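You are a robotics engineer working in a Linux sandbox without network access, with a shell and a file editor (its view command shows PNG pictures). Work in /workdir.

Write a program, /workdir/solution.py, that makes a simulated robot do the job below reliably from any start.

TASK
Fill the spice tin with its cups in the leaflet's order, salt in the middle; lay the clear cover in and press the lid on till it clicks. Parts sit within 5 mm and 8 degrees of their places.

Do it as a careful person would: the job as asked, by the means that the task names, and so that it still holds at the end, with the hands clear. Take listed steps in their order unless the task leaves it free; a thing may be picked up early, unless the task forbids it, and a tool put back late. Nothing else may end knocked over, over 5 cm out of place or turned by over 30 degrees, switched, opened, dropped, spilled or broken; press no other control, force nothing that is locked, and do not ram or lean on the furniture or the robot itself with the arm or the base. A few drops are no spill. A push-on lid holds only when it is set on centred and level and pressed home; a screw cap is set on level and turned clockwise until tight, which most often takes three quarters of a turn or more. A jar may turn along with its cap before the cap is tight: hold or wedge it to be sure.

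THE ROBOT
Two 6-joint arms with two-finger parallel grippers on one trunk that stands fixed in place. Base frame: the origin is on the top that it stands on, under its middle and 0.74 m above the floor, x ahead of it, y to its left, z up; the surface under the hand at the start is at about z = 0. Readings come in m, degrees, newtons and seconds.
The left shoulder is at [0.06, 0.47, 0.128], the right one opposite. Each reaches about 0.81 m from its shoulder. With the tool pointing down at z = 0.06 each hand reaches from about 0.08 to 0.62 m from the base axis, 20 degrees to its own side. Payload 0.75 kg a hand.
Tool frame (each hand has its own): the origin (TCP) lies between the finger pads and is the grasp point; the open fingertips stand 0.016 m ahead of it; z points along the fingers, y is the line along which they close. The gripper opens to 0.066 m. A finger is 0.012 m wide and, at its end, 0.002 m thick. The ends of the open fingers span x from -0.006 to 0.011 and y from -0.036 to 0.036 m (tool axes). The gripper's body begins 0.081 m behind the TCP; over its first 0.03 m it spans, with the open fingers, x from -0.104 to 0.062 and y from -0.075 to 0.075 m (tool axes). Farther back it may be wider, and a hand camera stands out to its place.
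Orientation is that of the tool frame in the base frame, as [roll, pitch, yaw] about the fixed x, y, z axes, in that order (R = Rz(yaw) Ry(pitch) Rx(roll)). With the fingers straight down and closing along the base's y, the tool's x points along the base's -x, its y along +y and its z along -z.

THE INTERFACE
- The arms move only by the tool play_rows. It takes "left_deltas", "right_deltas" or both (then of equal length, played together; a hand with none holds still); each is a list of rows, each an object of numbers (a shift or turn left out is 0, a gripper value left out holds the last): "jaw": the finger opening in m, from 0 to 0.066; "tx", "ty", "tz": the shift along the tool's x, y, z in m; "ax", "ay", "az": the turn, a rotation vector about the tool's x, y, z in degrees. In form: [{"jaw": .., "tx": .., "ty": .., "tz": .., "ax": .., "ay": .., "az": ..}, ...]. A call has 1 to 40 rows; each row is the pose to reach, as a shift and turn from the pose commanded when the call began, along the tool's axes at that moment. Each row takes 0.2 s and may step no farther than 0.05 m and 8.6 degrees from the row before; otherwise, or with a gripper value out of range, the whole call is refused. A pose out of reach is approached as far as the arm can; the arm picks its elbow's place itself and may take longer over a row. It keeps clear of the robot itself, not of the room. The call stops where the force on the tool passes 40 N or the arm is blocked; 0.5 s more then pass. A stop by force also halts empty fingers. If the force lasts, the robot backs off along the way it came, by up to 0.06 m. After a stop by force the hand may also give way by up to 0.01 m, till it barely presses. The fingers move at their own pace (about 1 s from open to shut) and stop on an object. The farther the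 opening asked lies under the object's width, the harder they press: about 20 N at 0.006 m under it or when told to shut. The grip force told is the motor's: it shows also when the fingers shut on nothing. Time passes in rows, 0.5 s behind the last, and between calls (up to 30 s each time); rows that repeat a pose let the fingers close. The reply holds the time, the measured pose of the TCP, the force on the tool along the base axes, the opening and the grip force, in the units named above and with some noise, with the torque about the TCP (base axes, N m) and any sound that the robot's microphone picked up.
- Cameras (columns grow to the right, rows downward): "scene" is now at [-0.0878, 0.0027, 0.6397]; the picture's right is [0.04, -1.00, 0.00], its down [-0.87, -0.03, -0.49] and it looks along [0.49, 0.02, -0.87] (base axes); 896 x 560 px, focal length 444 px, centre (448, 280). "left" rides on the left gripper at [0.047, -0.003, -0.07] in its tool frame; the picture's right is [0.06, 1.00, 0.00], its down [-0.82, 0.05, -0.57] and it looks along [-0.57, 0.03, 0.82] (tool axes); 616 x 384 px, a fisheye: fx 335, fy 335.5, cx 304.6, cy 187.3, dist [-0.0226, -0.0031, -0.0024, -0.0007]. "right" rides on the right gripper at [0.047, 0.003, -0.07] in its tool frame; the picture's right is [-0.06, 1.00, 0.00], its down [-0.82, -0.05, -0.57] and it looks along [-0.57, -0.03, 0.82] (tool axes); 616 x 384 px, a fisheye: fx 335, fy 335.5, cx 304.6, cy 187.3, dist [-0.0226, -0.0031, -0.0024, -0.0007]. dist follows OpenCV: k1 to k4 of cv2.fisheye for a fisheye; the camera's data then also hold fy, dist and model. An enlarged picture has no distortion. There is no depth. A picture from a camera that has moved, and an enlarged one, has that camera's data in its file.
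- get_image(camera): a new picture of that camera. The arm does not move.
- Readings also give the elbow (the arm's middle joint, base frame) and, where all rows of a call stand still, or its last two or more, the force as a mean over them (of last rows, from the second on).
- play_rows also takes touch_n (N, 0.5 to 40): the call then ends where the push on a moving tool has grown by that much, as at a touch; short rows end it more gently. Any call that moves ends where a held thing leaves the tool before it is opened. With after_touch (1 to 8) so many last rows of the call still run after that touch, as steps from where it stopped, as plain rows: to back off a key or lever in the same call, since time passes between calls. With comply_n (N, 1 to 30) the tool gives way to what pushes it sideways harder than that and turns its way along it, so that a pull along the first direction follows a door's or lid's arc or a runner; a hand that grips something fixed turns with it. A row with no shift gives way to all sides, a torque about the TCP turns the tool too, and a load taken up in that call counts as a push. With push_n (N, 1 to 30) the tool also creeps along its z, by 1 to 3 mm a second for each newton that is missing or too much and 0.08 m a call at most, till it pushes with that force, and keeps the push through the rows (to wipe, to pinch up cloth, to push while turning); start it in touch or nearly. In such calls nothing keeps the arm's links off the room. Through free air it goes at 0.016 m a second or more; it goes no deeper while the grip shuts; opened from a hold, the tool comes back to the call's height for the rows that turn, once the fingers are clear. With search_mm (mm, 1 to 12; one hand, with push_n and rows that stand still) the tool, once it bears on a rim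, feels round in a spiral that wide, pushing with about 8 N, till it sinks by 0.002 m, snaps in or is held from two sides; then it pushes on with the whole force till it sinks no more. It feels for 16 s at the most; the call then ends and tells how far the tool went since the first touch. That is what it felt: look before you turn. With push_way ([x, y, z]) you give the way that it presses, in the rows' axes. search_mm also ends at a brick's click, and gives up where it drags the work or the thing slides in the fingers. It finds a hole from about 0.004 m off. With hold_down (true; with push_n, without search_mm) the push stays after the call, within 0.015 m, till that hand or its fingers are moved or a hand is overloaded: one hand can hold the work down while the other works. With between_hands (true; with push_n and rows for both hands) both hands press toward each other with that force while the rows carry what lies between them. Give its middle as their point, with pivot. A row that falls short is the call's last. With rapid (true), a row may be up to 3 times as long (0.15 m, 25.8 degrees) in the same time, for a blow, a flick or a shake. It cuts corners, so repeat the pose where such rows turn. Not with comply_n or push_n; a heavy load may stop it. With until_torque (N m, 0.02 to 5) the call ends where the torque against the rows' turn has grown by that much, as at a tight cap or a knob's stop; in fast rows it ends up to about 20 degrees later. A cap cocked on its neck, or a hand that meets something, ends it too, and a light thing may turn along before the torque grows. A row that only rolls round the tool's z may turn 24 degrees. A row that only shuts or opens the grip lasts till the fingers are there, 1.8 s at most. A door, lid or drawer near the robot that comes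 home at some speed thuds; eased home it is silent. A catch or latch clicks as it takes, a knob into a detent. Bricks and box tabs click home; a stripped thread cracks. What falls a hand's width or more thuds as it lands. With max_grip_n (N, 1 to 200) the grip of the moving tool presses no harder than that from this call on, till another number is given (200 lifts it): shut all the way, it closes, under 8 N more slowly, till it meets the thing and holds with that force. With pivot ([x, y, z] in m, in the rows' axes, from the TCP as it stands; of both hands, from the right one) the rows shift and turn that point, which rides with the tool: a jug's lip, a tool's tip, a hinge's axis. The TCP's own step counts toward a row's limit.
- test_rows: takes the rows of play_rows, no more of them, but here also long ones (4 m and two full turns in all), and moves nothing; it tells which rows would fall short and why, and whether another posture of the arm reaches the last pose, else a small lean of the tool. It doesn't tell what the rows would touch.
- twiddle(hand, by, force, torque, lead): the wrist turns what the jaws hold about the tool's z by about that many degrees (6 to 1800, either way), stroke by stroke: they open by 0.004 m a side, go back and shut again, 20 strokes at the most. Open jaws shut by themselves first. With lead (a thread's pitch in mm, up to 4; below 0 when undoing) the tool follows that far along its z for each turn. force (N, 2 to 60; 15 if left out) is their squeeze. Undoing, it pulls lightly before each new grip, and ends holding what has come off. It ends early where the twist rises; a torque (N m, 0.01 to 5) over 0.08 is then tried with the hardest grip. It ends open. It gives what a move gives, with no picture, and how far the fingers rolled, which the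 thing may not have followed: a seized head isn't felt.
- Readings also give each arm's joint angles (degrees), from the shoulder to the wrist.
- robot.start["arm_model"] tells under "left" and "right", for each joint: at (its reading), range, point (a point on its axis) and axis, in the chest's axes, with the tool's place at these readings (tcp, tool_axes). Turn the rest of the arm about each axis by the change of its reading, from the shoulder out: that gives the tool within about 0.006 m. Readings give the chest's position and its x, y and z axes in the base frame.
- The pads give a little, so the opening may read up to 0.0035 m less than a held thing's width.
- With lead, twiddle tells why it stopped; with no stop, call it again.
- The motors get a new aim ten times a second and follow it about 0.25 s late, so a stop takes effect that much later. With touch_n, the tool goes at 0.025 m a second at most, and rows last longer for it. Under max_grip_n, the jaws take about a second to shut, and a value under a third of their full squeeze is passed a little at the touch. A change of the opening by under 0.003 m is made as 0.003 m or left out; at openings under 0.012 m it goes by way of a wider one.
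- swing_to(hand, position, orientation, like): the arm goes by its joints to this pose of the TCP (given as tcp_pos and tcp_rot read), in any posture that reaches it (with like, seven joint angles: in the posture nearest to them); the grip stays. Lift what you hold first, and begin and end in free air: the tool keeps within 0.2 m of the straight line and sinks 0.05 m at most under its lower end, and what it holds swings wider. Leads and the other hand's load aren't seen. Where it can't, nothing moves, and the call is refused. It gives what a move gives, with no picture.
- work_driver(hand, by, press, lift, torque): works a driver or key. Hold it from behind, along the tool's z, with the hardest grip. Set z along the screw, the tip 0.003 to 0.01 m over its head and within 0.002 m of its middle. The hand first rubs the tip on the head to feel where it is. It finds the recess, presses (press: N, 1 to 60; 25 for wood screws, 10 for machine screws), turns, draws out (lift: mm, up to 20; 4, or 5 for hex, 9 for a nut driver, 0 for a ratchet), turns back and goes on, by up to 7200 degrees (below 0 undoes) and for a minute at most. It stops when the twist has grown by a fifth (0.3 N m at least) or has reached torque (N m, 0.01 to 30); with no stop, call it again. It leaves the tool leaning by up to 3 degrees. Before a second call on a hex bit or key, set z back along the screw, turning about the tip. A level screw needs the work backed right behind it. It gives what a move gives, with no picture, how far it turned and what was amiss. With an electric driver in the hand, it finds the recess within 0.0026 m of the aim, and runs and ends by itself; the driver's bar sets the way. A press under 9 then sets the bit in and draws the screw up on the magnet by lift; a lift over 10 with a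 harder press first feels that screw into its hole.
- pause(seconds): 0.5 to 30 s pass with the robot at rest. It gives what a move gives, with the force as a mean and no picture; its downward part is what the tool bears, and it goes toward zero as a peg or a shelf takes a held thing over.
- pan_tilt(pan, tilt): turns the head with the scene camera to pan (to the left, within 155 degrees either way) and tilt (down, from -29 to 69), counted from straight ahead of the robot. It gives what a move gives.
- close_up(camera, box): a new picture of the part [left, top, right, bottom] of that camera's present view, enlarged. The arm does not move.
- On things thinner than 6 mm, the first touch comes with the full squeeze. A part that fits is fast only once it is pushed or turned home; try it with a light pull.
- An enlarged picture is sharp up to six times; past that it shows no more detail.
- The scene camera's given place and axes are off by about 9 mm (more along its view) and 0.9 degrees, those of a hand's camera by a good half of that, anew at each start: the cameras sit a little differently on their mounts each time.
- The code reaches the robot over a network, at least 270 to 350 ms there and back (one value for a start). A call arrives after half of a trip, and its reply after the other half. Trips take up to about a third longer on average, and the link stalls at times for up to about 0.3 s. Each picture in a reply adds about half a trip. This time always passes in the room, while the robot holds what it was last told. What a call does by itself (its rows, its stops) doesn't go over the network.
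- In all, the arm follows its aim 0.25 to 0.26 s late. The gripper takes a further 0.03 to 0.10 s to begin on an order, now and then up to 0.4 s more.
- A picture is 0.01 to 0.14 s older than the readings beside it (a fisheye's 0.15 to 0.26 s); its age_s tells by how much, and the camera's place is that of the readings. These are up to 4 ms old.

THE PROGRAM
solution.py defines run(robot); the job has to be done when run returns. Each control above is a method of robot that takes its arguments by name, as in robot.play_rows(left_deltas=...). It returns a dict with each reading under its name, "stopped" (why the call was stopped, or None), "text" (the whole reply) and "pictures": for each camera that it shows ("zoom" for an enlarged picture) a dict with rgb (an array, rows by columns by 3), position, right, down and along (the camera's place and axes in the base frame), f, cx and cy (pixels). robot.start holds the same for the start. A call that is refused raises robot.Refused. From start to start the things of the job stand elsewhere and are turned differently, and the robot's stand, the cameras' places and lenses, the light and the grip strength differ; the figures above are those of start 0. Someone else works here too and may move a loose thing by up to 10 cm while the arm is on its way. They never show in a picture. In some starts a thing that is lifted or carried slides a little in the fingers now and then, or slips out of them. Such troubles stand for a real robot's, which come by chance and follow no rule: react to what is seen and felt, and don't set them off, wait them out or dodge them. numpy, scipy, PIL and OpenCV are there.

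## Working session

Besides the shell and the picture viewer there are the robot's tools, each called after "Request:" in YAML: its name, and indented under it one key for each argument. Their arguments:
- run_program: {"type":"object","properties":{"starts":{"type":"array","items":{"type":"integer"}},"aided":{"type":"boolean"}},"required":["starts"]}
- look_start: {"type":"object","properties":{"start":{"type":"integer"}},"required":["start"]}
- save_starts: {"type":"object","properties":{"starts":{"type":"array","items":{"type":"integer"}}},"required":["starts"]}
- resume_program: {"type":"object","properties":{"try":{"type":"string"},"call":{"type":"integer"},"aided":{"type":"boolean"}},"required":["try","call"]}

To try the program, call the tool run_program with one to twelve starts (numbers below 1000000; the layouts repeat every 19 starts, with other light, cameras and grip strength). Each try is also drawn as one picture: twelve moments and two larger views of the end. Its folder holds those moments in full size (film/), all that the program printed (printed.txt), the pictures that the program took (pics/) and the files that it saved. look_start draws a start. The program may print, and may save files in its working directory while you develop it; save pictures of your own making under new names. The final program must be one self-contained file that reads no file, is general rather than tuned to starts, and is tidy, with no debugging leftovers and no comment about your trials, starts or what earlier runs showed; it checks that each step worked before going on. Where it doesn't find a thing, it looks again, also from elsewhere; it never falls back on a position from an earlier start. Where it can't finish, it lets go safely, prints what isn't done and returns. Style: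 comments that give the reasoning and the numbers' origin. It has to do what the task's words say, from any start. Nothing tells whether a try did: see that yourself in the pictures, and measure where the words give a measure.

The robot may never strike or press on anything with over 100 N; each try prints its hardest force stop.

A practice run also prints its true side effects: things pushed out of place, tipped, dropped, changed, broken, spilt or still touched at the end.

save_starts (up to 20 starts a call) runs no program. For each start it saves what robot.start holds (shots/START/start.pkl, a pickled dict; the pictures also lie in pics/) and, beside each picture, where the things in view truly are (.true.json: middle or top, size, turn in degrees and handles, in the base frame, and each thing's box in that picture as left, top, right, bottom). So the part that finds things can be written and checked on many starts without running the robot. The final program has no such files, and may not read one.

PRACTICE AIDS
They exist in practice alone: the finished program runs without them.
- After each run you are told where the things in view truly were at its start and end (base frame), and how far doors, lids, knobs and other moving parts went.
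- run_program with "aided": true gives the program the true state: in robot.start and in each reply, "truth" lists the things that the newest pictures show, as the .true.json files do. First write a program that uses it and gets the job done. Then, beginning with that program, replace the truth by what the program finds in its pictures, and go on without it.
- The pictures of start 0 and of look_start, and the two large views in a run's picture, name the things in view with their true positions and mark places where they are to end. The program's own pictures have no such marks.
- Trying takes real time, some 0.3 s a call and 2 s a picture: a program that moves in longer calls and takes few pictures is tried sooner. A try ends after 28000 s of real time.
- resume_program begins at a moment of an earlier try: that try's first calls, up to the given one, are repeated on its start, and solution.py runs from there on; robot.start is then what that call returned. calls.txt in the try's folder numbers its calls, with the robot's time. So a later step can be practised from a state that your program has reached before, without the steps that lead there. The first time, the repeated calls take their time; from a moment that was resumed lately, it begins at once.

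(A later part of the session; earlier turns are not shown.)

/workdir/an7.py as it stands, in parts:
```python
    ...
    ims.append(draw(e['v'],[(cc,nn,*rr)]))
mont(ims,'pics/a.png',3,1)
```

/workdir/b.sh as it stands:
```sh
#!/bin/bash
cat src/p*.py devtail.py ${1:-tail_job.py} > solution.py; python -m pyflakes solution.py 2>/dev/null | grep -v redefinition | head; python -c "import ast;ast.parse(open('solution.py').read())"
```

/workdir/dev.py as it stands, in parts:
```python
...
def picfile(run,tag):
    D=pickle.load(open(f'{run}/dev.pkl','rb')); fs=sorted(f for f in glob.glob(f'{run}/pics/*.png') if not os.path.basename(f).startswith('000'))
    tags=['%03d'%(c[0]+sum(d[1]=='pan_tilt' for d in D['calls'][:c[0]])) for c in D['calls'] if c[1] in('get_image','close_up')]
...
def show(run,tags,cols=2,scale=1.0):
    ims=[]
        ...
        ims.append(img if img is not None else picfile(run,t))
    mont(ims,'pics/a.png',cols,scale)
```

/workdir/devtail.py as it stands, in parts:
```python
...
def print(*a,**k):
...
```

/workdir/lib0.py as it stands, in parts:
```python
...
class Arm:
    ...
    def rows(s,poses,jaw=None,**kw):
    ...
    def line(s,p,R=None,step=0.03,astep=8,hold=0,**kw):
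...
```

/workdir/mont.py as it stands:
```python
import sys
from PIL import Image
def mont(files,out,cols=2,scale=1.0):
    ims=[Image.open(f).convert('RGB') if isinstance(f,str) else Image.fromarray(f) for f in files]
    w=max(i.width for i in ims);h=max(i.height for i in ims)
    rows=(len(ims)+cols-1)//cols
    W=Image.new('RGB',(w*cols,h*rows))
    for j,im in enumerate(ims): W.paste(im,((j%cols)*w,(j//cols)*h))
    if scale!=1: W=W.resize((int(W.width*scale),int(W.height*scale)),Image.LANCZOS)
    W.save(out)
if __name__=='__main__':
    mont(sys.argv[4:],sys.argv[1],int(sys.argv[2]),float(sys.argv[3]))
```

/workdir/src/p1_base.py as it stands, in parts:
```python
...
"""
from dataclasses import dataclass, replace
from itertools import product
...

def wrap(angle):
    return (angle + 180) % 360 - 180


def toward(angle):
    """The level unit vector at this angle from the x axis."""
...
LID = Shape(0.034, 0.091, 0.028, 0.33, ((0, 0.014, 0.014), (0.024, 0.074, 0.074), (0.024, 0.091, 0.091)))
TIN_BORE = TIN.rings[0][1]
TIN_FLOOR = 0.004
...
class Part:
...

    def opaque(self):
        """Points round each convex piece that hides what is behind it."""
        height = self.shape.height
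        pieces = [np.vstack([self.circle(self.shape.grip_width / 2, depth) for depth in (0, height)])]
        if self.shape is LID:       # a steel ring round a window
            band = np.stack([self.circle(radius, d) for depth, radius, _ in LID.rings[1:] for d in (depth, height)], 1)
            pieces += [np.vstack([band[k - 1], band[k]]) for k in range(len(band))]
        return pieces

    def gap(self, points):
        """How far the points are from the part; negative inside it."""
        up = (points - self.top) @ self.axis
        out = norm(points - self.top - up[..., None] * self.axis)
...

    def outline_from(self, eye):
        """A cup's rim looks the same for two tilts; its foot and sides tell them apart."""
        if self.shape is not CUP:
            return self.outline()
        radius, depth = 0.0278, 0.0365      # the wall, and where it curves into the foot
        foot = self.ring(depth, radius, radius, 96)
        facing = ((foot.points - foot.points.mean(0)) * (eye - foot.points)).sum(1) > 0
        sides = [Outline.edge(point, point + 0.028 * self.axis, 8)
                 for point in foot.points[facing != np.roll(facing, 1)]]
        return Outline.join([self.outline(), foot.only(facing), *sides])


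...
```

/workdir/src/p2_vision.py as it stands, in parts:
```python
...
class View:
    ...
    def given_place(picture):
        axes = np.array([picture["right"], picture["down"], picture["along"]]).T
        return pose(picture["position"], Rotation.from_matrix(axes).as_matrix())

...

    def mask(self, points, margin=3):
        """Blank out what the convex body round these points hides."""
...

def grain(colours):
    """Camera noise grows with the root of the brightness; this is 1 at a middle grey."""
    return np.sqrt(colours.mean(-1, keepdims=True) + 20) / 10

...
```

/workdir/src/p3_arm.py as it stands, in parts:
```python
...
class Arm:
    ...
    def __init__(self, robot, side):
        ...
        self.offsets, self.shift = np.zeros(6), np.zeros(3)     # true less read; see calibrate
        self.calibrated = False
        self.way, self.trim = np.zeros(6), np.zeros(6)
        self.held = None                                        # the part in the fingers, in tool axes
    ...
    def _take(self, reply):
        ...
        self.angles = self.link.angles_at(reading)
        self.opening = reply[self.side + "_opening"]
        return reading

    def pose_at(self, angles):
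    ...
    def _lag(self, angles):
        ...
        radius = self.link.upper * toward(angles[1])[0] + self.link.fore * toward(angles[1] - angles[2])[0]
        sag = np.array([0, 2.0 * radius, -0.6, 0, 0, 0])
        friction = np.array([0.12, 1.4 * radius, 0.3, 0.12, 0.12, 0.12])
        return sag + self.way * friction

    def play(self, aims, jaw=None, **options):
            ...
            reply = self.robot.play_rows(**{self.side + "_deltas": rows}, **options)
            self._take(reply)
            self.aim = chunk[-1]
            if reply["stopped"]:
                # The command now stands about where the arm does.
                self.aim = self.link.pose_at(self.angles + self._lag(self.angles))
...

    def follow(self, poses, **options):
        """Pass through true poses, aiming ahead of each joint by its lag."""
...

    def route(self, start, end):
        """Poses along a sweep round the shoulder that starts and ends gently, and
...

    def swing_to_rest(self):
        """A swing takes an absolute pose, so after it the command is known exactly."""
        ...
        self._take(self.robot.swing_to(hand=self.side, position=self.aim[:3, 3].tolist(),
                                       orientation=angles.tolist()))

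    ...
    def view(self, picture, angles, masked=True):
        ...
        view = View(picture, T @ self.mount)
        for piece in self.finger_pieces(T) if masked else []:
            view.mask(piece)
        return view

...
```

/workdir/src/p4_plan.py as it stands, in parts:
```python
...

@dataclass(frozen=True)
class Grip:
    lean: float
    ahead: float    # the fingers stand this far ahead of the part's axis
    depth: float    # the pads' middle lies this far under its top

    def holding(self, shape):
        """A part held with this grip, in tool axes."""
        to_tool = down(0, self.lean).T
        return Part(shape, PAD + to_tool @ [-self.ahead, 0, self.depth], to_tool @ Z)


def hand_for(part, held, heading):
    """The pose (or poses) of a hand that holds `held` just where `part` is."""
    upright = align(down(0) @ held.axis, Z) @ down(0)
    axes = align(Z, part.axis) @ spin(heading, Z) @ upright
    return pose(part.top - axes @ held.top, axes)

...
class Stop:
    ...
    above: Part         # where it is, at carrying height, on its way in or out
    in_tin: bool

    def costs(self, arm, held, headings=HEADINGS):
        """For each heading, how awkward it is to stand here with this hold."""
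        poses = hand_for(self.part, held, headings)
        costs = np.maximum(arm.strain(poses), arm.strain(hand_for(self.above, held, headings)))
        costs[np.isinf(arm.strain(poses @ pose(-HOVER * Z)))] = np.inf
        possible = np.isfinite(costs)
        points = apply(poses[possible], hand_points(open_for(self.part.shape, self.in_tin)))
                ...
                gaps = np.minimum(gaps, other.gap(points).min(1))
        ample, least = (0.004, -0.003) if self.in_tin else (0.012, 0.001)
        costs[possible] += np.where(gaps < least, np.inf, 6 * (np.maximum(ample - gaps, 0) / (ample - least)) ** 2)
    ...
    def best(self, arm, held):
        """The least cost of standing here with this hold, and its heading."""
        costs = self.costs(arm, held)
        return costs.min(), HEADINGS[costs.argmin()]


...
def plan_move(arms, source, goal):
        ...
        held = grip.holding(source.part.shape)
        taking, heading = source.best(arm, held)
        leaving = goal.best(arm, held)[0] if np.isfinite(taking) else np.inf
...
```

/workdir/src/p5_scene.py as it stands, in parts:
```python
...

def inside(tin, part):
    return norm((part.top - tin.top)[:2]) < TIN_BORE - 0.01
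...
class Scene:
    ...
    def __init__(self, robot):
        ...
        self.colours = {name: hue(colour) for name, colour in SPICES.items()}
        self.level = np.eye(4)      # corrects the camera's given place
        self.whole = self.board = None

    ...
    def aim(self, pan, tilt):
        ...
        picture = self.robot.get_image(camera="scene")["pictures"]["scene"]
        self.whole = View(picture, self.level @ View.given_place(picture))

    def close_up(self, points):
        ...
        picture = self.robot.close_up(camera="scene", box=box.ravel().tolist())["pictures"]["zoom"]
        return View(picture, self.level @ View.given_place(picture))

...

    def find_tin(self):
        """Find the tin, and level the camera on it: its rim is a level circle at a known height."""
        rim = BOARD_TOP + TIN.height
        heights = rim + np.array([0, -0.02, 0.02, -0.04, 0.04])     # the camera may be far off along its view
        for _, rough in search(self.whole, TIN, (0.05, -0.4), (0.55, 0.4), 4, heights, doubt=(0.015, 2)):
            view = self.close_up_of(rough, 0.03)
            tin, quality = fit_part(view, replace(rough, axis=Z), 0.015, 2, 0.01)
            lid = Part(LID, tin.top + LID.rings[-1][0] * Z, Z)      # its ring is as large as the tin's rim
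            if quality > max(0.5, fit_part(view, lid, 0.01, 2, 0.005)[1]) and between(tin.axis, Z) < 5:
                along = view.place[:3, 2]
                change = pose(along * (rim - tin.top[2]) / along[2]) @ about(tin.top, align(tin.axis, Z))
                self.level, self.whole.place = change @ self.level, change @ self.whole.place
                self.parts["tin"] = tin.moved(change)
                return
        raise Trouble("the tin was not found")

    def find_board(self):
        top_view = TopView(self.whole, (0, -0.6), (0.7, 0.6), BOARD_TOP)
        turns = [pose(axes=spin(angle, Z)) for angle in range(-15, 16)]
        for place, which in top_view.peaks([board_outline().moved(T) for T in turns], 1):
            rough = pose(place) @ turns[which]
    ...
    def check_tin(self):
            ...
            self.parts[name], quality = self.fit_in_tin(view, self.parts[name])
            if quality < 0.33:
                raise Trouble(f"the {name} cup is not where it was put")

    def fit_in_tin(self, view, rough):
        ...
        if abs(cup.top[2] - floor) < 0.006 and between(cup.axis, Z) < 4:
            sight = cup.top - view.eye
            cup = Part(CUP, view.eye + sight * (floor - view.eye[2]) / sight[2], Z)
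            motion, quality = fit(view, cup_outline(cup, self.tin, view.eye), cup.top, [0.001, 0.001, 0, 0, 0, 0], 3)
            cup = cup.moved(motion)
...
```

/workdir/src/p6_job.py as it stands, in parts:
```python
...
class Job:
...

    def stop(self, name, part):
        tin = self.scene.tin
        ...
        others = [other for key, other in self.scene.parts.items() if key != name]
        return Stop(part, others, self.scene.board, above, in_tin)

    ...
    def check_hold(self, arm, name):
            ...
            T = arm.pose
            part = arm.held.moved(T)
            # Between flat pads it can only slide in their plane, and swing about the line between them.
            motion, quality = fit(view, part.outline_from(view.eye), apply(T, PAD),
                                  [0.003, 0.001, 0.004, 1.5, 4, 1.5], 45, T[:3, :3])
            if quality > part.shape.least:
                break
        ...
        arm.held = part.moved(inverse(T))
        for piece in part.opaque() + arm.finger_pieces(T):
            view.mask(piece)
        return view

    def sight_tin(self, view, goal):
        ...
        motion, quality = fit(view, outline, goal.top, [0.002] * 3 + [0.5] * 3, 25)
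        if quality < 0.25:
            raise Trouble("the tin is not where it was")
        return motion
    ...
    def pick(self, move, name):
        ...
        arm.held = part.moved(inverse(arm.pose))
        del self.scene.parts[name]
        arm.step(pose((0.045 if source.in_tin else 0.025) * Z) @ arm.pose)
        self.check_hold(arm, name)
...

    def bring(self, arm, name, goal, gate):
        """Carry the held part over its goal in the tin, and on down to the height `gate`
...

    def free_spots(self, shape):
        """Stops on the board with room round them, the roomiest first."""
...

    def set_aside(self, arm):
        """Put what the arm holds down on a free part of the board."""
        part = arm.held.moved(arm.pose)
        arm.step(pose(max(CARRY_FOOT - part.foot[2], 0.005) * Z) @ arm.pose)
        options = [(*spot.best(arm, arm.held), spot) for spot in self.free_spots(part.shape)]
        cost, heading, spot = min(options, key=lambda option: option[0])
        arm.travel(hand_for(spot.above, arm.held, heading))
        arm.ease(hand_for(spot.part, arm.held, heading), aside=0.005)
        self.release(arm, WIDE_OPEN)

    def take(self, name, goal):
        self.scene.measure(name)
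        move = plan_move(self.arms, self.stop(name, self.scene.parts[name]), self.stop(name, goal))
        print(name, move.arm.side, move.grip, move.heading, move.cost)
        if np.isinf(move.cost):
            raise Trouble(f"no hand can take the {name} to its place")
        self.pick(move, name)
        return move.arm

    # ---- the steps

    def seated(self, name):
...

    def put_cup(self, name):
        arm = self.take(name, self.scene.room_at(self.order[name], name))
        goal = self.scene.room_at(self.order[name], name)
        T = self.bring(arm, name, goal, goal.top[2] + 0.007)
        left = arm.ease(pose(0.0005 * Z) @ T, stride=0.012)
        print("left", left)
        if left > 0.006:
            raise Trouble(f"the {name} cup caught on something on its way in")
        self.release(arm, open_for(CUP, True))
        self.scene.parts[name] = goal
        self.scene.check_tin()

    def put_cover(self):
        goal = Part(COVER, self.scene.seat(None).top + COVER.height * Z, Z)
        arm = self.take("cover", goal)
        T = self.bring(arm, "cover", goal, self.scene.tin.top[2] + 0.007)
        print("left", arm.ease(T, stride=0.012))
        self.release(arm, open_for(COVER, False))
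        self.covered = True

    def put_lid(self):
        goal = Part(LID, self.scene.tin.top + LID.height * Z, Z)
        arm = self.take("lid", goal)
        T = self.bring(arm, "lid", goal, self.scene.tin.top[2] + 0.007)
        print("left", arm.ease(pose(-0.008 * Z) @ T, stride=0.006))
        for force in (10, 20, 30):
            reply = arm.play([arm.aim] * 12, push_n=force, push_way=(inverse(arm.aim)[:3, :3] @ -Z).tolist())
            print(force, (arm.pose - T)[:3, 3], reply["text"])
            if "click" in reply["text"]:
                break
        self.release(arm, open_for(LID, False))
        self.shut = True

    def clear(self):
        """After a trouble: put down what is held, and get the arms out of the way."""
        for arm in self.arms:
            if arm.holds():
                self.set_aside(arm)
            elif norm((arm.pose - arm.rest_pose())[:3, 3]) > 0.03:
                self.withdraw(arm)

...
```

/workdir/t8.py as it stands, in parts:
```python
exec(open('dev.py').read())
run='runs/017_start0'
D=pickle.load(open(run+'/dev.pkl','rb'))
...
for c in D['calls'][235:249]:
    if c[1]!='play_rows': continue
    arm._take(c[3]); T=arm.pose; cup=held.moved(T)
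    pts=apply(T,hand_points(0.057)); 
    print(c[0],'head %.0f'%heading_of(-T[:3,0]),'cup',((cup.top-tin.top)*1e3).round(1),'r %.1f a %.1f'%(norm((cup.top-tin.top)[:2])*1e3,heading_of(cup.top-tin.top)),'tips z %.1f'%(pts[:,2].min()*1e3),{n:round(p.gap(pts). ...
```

```bash
cd /workdir && rm -f pics/a.png; cat > t9.py <<'E'
exec(open('dev.py').read())
import matplotlib; matplotlib.use('Agg'); import matplotlib.pyplot as plt
def series(run,start):
    D=pickle.load(open(run+'/dev.pkl','rb'))
    class R: pass
    R.start=pickle.load(open(f'shots/{start%19}/start.pkl','rb'))
    out={}
    for side in('left','right'):
        arm=Arm(R,side); rows=[]; aim=None
        for n,name,kw,rep in D['calls']:
            if name=='swing_to' and kw['hand']==side: aim=pose(kw['position'],Rotation.from_euler('xyz',kw['orientation'],degrees=True).as_matrix()); arm._take(rep)
            if name=='play_rows' and side+'_deltas' in kw:
                if 'push_n' in kw: break
                r=kw[side+'_deltas'][-1]; a0=arm.link.angles_at(aim); q0=arm.angles
                aim=aim@pose([r['tx'],r['ty'],r['tz']],turn([r['ax'],r['ay'],r['az']])); arm._take(rep)
                if rep['stopped']: aim=arm.link.pose_at(arm.angles+arm._lag(arm.angles)); arm.bad=True
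                rows.append(np.r_[n,len(kw[side+'_deltas']),a0,q0,arm.link.angles_at(aim),arm.angles,rep[side+'_ft_force'][2],getattr(arm,'bad',False),norm(arm.link.wrist(aim)[:2])])
        out[side]=np.array(rows)
    return out
if __name__=='__main__':
    S=series('runs/017_start0',0)
    fig,ax=plt.subplots(4,3,figsize=(18,15))
    for k,side in enumerate(S):
        R=S[side]; R=R[(R[:,27]==0)&(abs(R[:,26])<7)]
        for j in range(6):
            a0,q0,a1,q1=R[:,2+j],R[:,8+j],R[:,14+j],R[:,20+j]
            A=ax[2*k+j//3,j%3]; A.scatter(np.clip(a1-q0,-3,3),a1-q1,c=R[:,28],s=14); A.grid(); A.set_title(f'{side} j{j}: lag after vs (aim - before)')
    plt.tight_layout(); plt.savefig('pics/a.png',dpi=90)
E
python t9.py
```

```text
Traceback (most recent call last):
  File "/workdir/t9.py", line 2, in <module>
    import matplotlib; matplotlib.use('Agg'); import matplotlib.pyplot as plt
    ^^^^^^^^^^^^^^^^^
ModuleNotFoundError: No module named 'matplotlib'
```

View /workdir/pics/a.png

```text
The path /workdir/pics/a.png does not exist. Please provide a valid path.
```

```bash
cd /workdir && cat >> mont.py <<'E'

def scatter(x,y,c=None,title='',size=(560,360),xl=None,yl=None):
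    import numpy as np, cv2
    W,H=size; im=np.full((H,W,3),255,np.uint8); xl=xl or (x.min(),x.max()); yl=yl or (y.min(),y.max())
    fx=lambda v:int(40+(v-xl[0])/(xl[1]-xl[0]+1e-9)*(W-50)); fy=lambda v:int(H-25-(v-yl[0])/(yl[1]-yl[0]+1e-9)*(H-50))
    def ticks(a,b):
        s=10**np.floor(np.log10((b-a+1e-9)/3)); s*=[1,1,2,2,2,5,5,5,5,5,5][int((b-a)/3/s)]; return np.arange(np.ceil(a/s)*s,b+1e-9,s)
    for t in ticks(*xl): cv2.line(im,(fx(t),20),(fx(t),H-25),(200,)*3); cv2.putText(im,'%g'%round(t,4),(fx(t)-10,H-8),0,0.4,(0,0,0))
    for t in ticks(*yl): cv2.line(im,(40,fy(t)),(W-10,fy(t)),(200,)*3); cv2.putText(im,'%g'%round(t,4),(2,fy(t)+4),0,0.4,(0,0,0))
    c=np.zeros(len(x)) if c is None else (c-c.min())/(np.ptp(c)+1e-9)
    for a,b,k in zip(x,y,c): cv2.circle(im,(fx(a),fy(b)),2,(int(255*k),0,int(255*(1-k))),-1)
    cv2.putText(im,title,(45,14),0,0.45,(0,0,0)); return im
E
python - <<'E'
s=open('/workdir/t9.py').read()
s=s.replace("import matplotlib; matplotlib.use('Agg'); import matplotlib.pyplot as plt","from mont import scatter")
s=s.replace("fig,ax=plt.subplots(4,3,figsize=(18,15))","ims=[]").replace("A=ax[2*k+j//3,j%3]; A.scatter(np.clip(a1-q0,-3,3),a1-q1,c=R[:,28],s=14); A.grid(); A.set_title(f'{side} j{j}: lag after vs (aim - before)')","L=3 if j in(1,2) else 1; ims.append(scatter(np.clip(a1-q0,-L,L),a1-q1,R[:,28],f'{side} j{j}: lag after vs (aim - before)'))").replace("plt.tight_layout(); plt.savefig('pics/a.png',dpi=90)","mont(ims,'pics/a.png',3,1)")
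open('/workdir/t9.py','w').write(s)
E
python t9.py
```

```text
(no output)
```

View /workdir/pics/a.png

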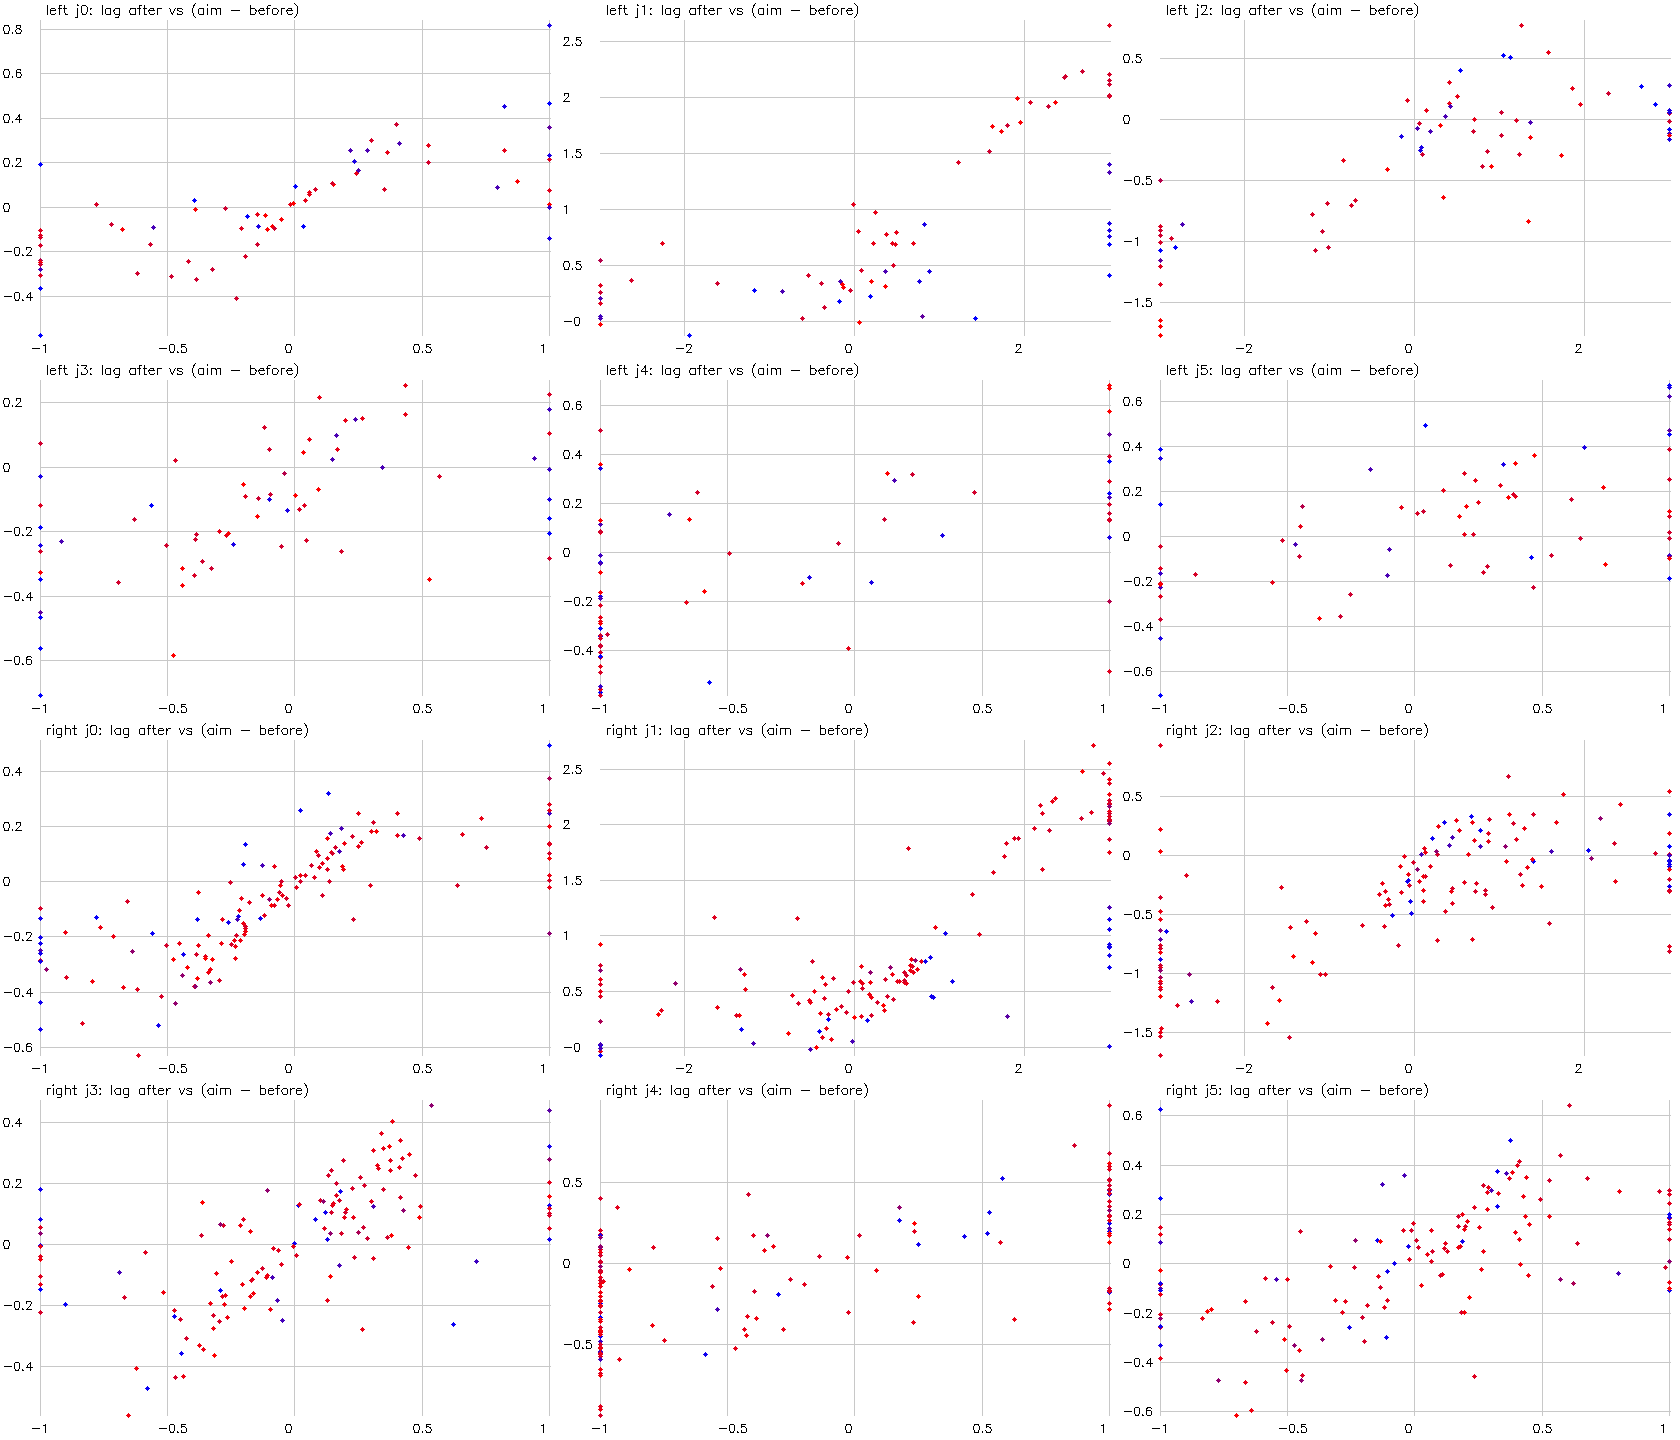

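```bash
cd /workdir && python - <<'E'
def edit(f,*pairs):
    s=open(f).read()
    for a,b in pairs:
        assert s.count(a)==1,(f,s.count(a),a)
        s=s.replace(a,b)
    open(f,'w').write(s)
def cut(f,a,b,new):
    s=open(f).read(); i=s.index(a); j=s.index(b,i) if b else len(s)
    open(f,'w').write(s[:i]+new+s[j:])
open('ed.py','w').write('''
def edit(f,*pairs):
    s=open(f).read()
    for a,b in pairs:
        assert s.count(a)==1,(f,s.count(a),a)
        s=s.replace(a,b)
    open(f,'w').write(s)
def cut(f,a,b,new):
    s=open(f).read(); i=s.index(a); j=s.index(b,i) if b else len(s)
    open(f,'w').write(s[:i]+new+s[j:])
P1,P2,P3,P4,P5,P6=('src/p%s.py'%n for n in('1_base','2_vision','3_arm','4_plan','5_scene','6_job'))
''')
from ed import *
cut(P1,'@dataclass(frozen=True)\nclass Shape','TIN_BORE =','''@dataclass(frozen=True)
class Shape:
    height: float
    radius: float
    grip_width: float
    least: float        # the least quality of a fit that shows it; the clear cover is faint
    rings: tuple        # circles seen from above: depth under the top, inner and outer radius
    wall: tuple = ()    # radius and depth of a cylinder that shows under the top


# Sizes of this tin set, measured in close-ups.  Cover and lid are held by their knobs.
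TIN = Shape(0.062, 0.0915, 0, 0.45, ((0, 0.0889, 0.0915),))
CUP = Shape(0.038, 0.0285, 0.057, 0.38, ((0, 0.027, 0.0285),), (0.0278, 0.0365))
COVER = Shape(0.018, 0.0865, 0.016, 0.25, ((0, 0.008, 0.008), (0.015, 0.0865, 0.0865)), (0.008, 0.015))
LID = Shape(0.034, 0.091, 0.028, 0.33, ((0, 0.014, 0.014), (0.024, 0.074, 0.074), (0.024, 0.091, 0.091)))
LID_SKIRT = 0.007       # how far the shut lid reaches into the tin
''')
cut(P1,'    def outline_from(','\n\n@dataclass(frozen=True)\nclass Outline','''    def outline_from(self, eye):
        """A rim looks the same for two tilts; the wall's foot and sides tell them apart."""
        if not self.shape.wall:
            return self.outline()
        radius, depth = self.shape.wall
        foot = self.ring(depth, radius, radius, 96 if radius > 0.02 else 48)
        facing = ((foot.points - foot.points.mean(0)) * (eye - foot.points)).sum(1) > 0
        sides = [Outline.edge(point, point + 0.75 * depth * self.axis, 8)
                 for point in foot.points[facing != np.roll(facing, 1)]]
        return Outline.join([self.outline(), foot.only(facing), *sides])
''')
cut(P1,'    def opaque(self):','    def gap(','''    def opaque(self):
        """Points round each convex piece that hides what is behind it.  Of the tin only
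        the rim is given; the lid is a steel ring round a window."""
        depth, _, outer = self.shape.rings[-1]
        pieces = [np.vstack([self.circle(self.shape.grip_width / 2, d) for d in (0, self.shape.height)])]
        if self.shape in (TIN, LID):
            inner, lower = (TIN_BORE - 0.001, 0.002) if self.shape is TIN else (LID.rings[1][1], LID.height)
            band = np.stack([self.circle(radius, d) for radius in (inner, outer) for d in (depth, lower)], 1)
            pieces += [np.vstack([band[k - 1], band[k]]) for k in range(len(band))]
        return pieces

''')
edit(P1,('def wrap(angle):\n    return (angle + 180) % 360 - 180\n\n\n',''))

edit(P3,('''        self.opening = reply[self.side + "_opening"]
''','''        self.opening = reply[self.side + "_opening"]
        self.push = reply[self.side + "_ft_force"][2]       # friction shows in it with up to 5 N
'''),
('''        sag = np.array([0, 2.0 * radius, -0.6, 0, 0, 0])
        friction = np.array([0.12, 1.4 * radius, 0.3, 0.12, 0.12, 0.12])
''','''        sag = np.array([0, 2.7 * radius - 0.15, -0.5, 0, 0, 0])
        friction = np.array([0.18, 1.55 * radius, 0.42, 0.15, 0.25, 0.12])
'''),
('''            self._take(reply)
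            self.aim = chunk[-1]
''','''            self._take(reply)
            self.clicked |= any(word in reply["text"].partition("heard:")[2] for word in ("snap", "click"))
            self.aim = chunk[-1]
'''),
('''        self.calibrated = False
''','''        self.calibrated = self.clicked = False
'''))
cut(P3,'    def follow(','    def route(','''    def follow(self, poses):
        """Pass through true poses, aiming ahead of each joint by its lag."""
        aims, turned_at = [], self.angles
        last_way = self.way
        # A joint without weight on it keeps its place best with its aim in the middle of its play.
        self.way = self.way * [0, 1, 1, 0, 0, 0]
        for T in poses:
            angles = self.angles_at(T)
            turned = abs(angles - turned_at) > self.DEADBAND
            self.way = np.where(turned, np.sign(angles - turned_at), self.way)
            turned_at = np.where(turned, angles, turned_at)
            aims.append(self.link.pose_at(angles + self._lag(angles) + self.trim * (self.way == last_way)))
        self.trim = self.trim * (self.way == last_way)
        reply = self.play(aims)
        if reply["stopped"]:
            raise Trouble(f"the {self.side} arm was {reply['stopped']}")

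    def step(self, T, pace=0.008):
        """A short straight move, by `pace` a row; what it misses by trims the next."""
        start = self.pose
        change = inverse(start) @ T
        count = int(max(norm(change[:3, 3]) / pace, norm(turn_of(change)) / 5)) + 1
        self.follow([start @ pose(change[:3, 3] * s, turn(turn_of(change) * s))
                     for s in np.arange(1, count + 1) / count])
        self.trim = np.clip(self.trim + 0.6 * (self.angles_at(T) - self.angles), -self.TRIM_LIMIT, self.TRIM_LIMIT)

    def ease(self, T, back=Z, aside=0.0012, stride=0.03):
        """Come down to a pose along the line from `back`, in steps that shrink, since the
        joints' friction lets each miss by some 3 mm in height.  Ends within `aside` of
        the line if it can.  Returns the height left, which is large if the way was blocked."""
        point = PAD if self.held is None else self.held.foot

        def miss():
            off = apply(self.pose, point) - apply(T, point)
            return off[2] / back[2], norm(off - off[2] / back[2] * back)

        stalls = there = 0
        for _ in range(20):
            height, off_line = miss()
            there += height < 0.002
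            if abs(height) < 0.002 and off_line < aside or there > 4:
                break
            left = max(min(0.3 * height, height - 0.005), height - stride, 0)
            self.step(pose(left * back) @ T)
            stalls = stalls + 1 if height > 0.002 and height - miss()[0] < 0.001 else 0
            if stalls > 2 or self.push > 10 and miss()[0] > left + 0.002:
                self.trim = np.zeros(6)     # blocked: stop pressing
                self.follow([self.pose])
                break
        return miss()[0]

''')

edit(P4,('''    in_tin: bool

    def costs(self, arm, held, headings=HEADINGS):
        """For each heading, how awkward it is to stand here with this hold."""
        poses = hand_for(self.part, held, headings)
        costs = np.maximum(arm.strain(poses), arm.strain(hand_for(self.above, held, headings)))
''','''    in_tin: bool
    drops: tuple = (0,)     # how far over its place it may be let go

    def costs(self, arm, held, drop):
        """For each heading, how awkward it is to stand here with this hold."""
        poses = pose(drop * Z) @ hand_for(self.part, held, HEADINGS)
        costs = np.maximum(arm.strain(poses), arm.strain(hand_for(self.above, held, HEADINGS))) + drop / 0.006
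'''),
("ample, least = (0.004, -0.003) if self.in_tin else (0.012, 0.001)","ample, least = (0.004, -0.001) if self.in_tin else (0.012, 0.001)"),
('''        """The least cost of standing here with this hold, and its heading."""
        costs = self.costs(arm, held)
        return costs.min(), HEADINGS[costs.argmin()]
''','''        """The least cost of standing here with this hold, and its heading and drop."""
        costs = np.array([self.costs(arm, held, drop) for drop in self.drops])
        drop, heading = np.unravel_index(costs.argmin(), costs.shape)
        return costs.min(), HEADINGS[heading], self.drops[drop]
'''),
("taking, heading = source.best(arm, held)","taking, heading, _ = source.best(arm, held)"))

edit(P5,("        self.level = np.eye(4)      # corrects the camera's given place\n","        self.mount = np.eye(4)      # the camera's true place, in the axes of its given one\n"),
("self.whole = View(picture, self.level @ View.given_place(picture))","self.whole = View(picture, View.given_place(picture) @ self.mount)"),
("return View(picture, self.level @ View.given_place(picture))","return View(picture, View.given_place(picture) @ self.mount)"))
cut(P5,'    def find_tin(self):','    def find_board','''    def find_tin(self):
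        """Find the tin, and level the camera on it: its rim is a level circle at a known height."""
        rim = BOARD_TOP + TIN.height
        heights = rim + np.array([0, -0.02, 0.02, -0.04, 0.04])     # the camera may be far off along its view
        for _, rough in search(self.whole, TIN, (0.05, -0.4), (0.55, 0.4), 4, heights, doubt=(0.015, 2)):
            view = self.close_up_of(rough, 0.03)
            tin, quality = fit_part(view, replace(rough, axis=Z), 0.015, 2, 0.01)
            lid = Part(LID, tin.top + LID.rings[-1][0] * Z, Z)      # its ring is as large as the tin's rim
            if quality > max(TIN.least, fit_part(view, lid, 0.01, 2, 0.005)[1]) and between(tin.axis, Z) < 5:
                if "tin" not in self.parts:
                    along = view.place[:3, 2]
                    change = pose(along * (rim - tin.top[2]) / along[2]) @ about(tin.top, align(tin.axis, Z))
                    self.mount = inverse(view.place) @ change @ view.place
                    self.whole.place, tin = change @ self.whole.place, tin.moved(change)
                self.parts["tin"] = Part(TIN, at_height(tin.top, self.whole.eye, rim), Z)
                return
        if "tin" not in self.parts:     # else the lid may hide it; the hands check it in any case
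            raise Trouble("the tin was not found")

''')
edit(P5,('''def inside(tin, part):''','''def at_height(point, eye, z):
    """Where the line of sight to a point passes this height."""
    return eye + (point - eye) * (z - eye[2]) / (point[2] - eye[2])


def inside(tin, part):'''),
('''            sight = cup.top - view.eye
            cup = Part(CUP, view.eye + sight * (floor - view.eye[2]) / sight[2], Z)
''','''            cup = Part(CUP, at_height(cup.top, view.eye, floor), Z)
'''))

edit(P6,('''    def stop(self, name, part):''','''    def stop(self, name, part, drops=(0,)):'''),
("return Stop(part, others, self.scene.board, above, in_tin)","return Stop(part, others, self.scene.board, above, in_tin, drops)"),
('''            part = arm.held.moved(T)
''','''            part = arm.held.moved(T)
            clear = copy.deepcopy(view)
            if part.shape is COVER:     # the tin's rim would be taken for the cover's faint edge
                clear.mask(*self.scene.tin.opaque())
'''),
("motion, quality = fit(view, part.outline_from(view.eye), apply(T, PAD),","motion, quality = fit(clear, part.outline_from(view.eye), apply(T, PAD),"),
('''        for piece in part.opaque() + arm.finger_pieces(T):
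            view.mask(piece)
''','''        view.mask(*part.opaque(), *arm.finger_pieces(T))
'''),
("        if quality < 0.25:\n            raise Trouble(\"the tin is not","        if quality < 0.33:\n            raise Trouble(\"the tin is not"))
edit(P1,("from dataclasses import","import copy\nfrom dataclasses import"))
edit(P3,('''        for piece in self.finger_pieces(T) if masked else []:
            view.mask(piece)
''','''        if masked:
            view.mask(*self.finger_pieces(T))
'''))
cut(P2,'    def mask(','\n\ndef grain','''    def mask(self, *bodies):
        """Blank out what the convex bodies round these sets of points hide, and 3 pixels more."""
        hidden = np.zeros(self.image.shape[:2], np.uint8)
        for points in bodies:
            cv2.fillConvexPoly(hidden, cv2.convexHull(np.rint(self.project(points)).astype(np.int32)), 1)
        self.image[cv2.dilate(hidden, np.ones((7, 7))) > 0] = np.nan
''')
cut(P6,'    def bring(','    def free_spots','''    def lower(self, arm, name, goal, gate, slack):
        """Carry the held part over its goal in the tin, and lower it till at most `slack` is
        left.  Its foot first stops at the height `gate`, just over what it could catch on."""
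        cost, heading, drop = goal.best(arm, arm.held)
        print("place", heading, drop, cost)
        if np.isinf(cost):
            raise Trouble(f"the {name} cannot be put in as it is held")
        arm.travel(hand_for(goal.above, arm.held, heading))
        up = pose((gate - goal.part.foot[2]) * Z)

        def measured():
            return hand_for(goal.part.moved(self.sight_tin(self.check_hold(arm, name), goal.part)), arm.held, heading)

        T = measured()
        arm.ease(up @ T, unit(apply(arm.pose - up @ T, arm.held.foot)), 0.002)
        for _ in range(3):
            T = measured()
            arm.ease(up @ T, aside=0.0008)
            left = drop + arm.ease(pose(drop * Z) @ T, stride=0.012)
            if left > slack:        # it may have slid down in the fingers, and so be in already
                self.check_hold(arm, name)
                left = (arm.held.moved(arm.pose).top - apply(T, arm.held.top))[2]
            print("left", left)
            if left < slack:
                return
            arm.step(pose((gate - goal.part.foot[2] - left + 0.003) * Z) @ arm.pose)
        raise Trouble(f"the {name} catches on something on its way in")

    def release(self, arm, opening):
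        arm.set_jaw(opening)
        arm.held = None
        self.withdraw(arm)

    def withdraw(self, arm):
        """Back out along the fingers, or lift what they hold straight up, and go to rest."""
        rest = arm.rest_pose()
        if arm.holds():
            part = arm.held.moved(arm.pose)
            arm.step(pose(max(CARRY_FOOT - part.foot[2], 0.005) * Z) @ arm.pose)
            rest = hand_for(Part(part.shape, rest[:3, 3], Z), arm.held, 0)
        elif arm.pose[2, 3] < 0.16:
            arm.step(arm.pose @ pose(-0.025 * Z))
            arm.step(arm.pose @ pose(-(HOVER - 0.025) * Z), 0.02)
        arm.travel(rest)

''')
cut(P6,'    def set_aside(','    # ---- the steps','''    def set_aside(self, arm):
        """Put what the arm holds down on a free part of the board."""
        options = [(*spot.best(arm, arm.held), spot) for spot in self.free_spots(arm.held.shape)]
        cost, heading, _, spot = min(options, key=lambda option: option[0])
        arm.travel(hand_for(spot.above, arm.held, heading))
        arm.ease(hand_for(spot.part, arm.held, heading), aside=0.005)
        self.release(arm, WIDE_OPEN)

    def put_in(self, name, place, gate, slack, drops=(0,)):
        """Fetch a part and lower it into the tin.  Returns the arm, which still holds it."""
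        self.scene.measure(name)
        goal = self.stop(name, place, drops)
        move = plan_move(self.arms, self.stop(name, self.scene.parts[name]), goal)
        print(name, move.arm.side, move.grip, move.heading, move.cost)
        if np.isinf(move.cost):
            raise Trouble(f"no hand can take the {name} to its place")
        self.pick(move, name)
        self.lower(move.arm, name, goal, gate, slack)
        return move.arm

''')
cut(P6,'    def put_cup(',None,'''    def put_cup(self, name):
        place = self.scene.room_at(self.order[name], name)
        # Between close neighbours there is no room for the fingertips, and a cup that
        # is two thirds in can only slide down into its place: it may be let go early.
        arm = self.put_in(name, place, place.top[2] + 0.007, 0.014, (0, 0.004, 0.008))
        self.release(arm, open_for(CUP, True))
        self.scene.parts[name] = place
        self.scene.check_tin()

    def put_cover(self):
        place = Part(COVER, self.scene.seat(None).top + COVER.height * Z, Z)
        arm = self.put_in("cover", place, self.scene.tin.top[2] + 0.02, 0.005)
        self.release(arm, open_for(COVER, False))
        self.covered = True

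    def put_lid(self):
        place = Part(LID, self.scene.tin.top + (LID.height - LID_SKIRT) * Z, Z)
        arm = self.put_in("lid", place, self.scene.tin.top[2] + 0.007, 0.0045)
        # The arm is a spring of about 1 N/mm: lower its command till the lid clicks.
        touching = arm.aim
        for depth in np.arange(0.004, 0.08, 0.004):
            if arm.clicked or arm.push > 32:
                break
            stopped = arm.play([pose(-depth * Z) @ touching])["stopped"]
            print("press", depth, arm.push, arm.pose[:3, 3])
            if stopped:
                break
        arm.play([touching])
        if not arm.clicked:
            raise Trouble("the lid did not click")
        self.release(arm, open_for(LID, False))
        self.shut = True

    def look_round(self):
        self.scene.aim(0, 57)
        self.scene.find_tin()
        self.scene.find_board()
        self.scene.survey()

    def work(self):
        for arm in self.arms:
            if norm((arm.pose - arm.rest_pose())[:3, 3]) > 0.03:
                self.withdraw(arm)
        self.look_round()
        for arm in self.arms:
            if arm.holds():
                self.set_aside(arm)
                self.look_round()
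            if not arm.calibrated:
                calibrate(arm, self.scene.tin)
                arm.travel(arm.rest_pose())
        while not self.covered and (amiss := [name for name in self.order if not self.seated(name)]):
            self.put_cup(amiss[0])
        if not self.covered:
            self.put_cover()
            self.scene.close_up_of(self.scene.tin)
        self.put_lid()
        self.scene.close_up_of(self.scene.tin)


def run(robot):
    job = Job(robot)
    for arm in job.arms:
        arm.swing_to_rest()
    for _ in range(7):
        try:
            job.work()
            print("Done")
            return
        except Trouble as trouble:
            print("Trouble:", trouble)


''')
edit(P6,("        del self.scene.parts[name]\n","        arm.clicked = False\n        del self.scene.parts[name]\n"))
E
./b.sh; sed -n 1,200p t3.py
```

```text
from dev import *
# planner over the 19 layouts with true positions
st=pickle.load(open('shots/0/start.pkl','rb'))
class R: start=st
arms=[Arm(R,s) for s in ('left','right')]
ORDER=[('salt',None),('oregano',90),('chilli',30),('turmeric',-30),('cumin',-90),('peppercorn',-150),('coriander',150)]
def stop(part,others,board,tin):
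    inn=norm((part.top-tin.top)[:2])<0.08 and part.shape is CUP
    ab=raised(part)
    if inn: ab=replace(ab,top=ab.top+0.25*np.r_[(tin.top-part.top)[:2],0])
    return Stop(part,others,board,ab,inn)
for s in range(19):
    T=truth_of(s); P={}
    def mk(n,sh):
        c=np.array(T[n]['centre']); ax=turn(-T[n].get('tilt',0)*Y)@Z
        return Part(sh,c+ax*sh.height/2,ax)
    for n,_ in ORDER: P[n]=mk(n+' cup',CUP)
    tin=P['tin']=mk('round spice tin',TIN); P['cover']=mk('clear cover',COVER); P['lid']=mk('spice tin lid',LID)
    b=T['dark wooden board']; board=pose(np.r_[b['centre'][:2],0],spin(b['yaw']+90,Z))
    out=[]; t0=time.time()
    for n,a in ORDER+[('cover',None),('lid',None)]:
        z={'cover':0.070,'lid':0.1}.get(n,0.052)
        g=Part(P[n].shape,np.r_[tin.top[:2],z]+(0 if a is None else 0.06*toward(a)),Z)
        O=[p for k,p in P.items() if k!=n]
        m=plan_move(arms,stop(P[n],O,board,tin),stop(g,O,board,tin)); P[n]=g
        out.append('%s%3d%s%4.1f'%(m.arm.side[0],m.grip.lean,'+' if m.grip.ahead else ' ',m.cost) if np.isfinite(m.cost) else '    -    ')
    print('%2d'%s,' |'.join(out),'%.1fs'%(time.time()-t0))
```

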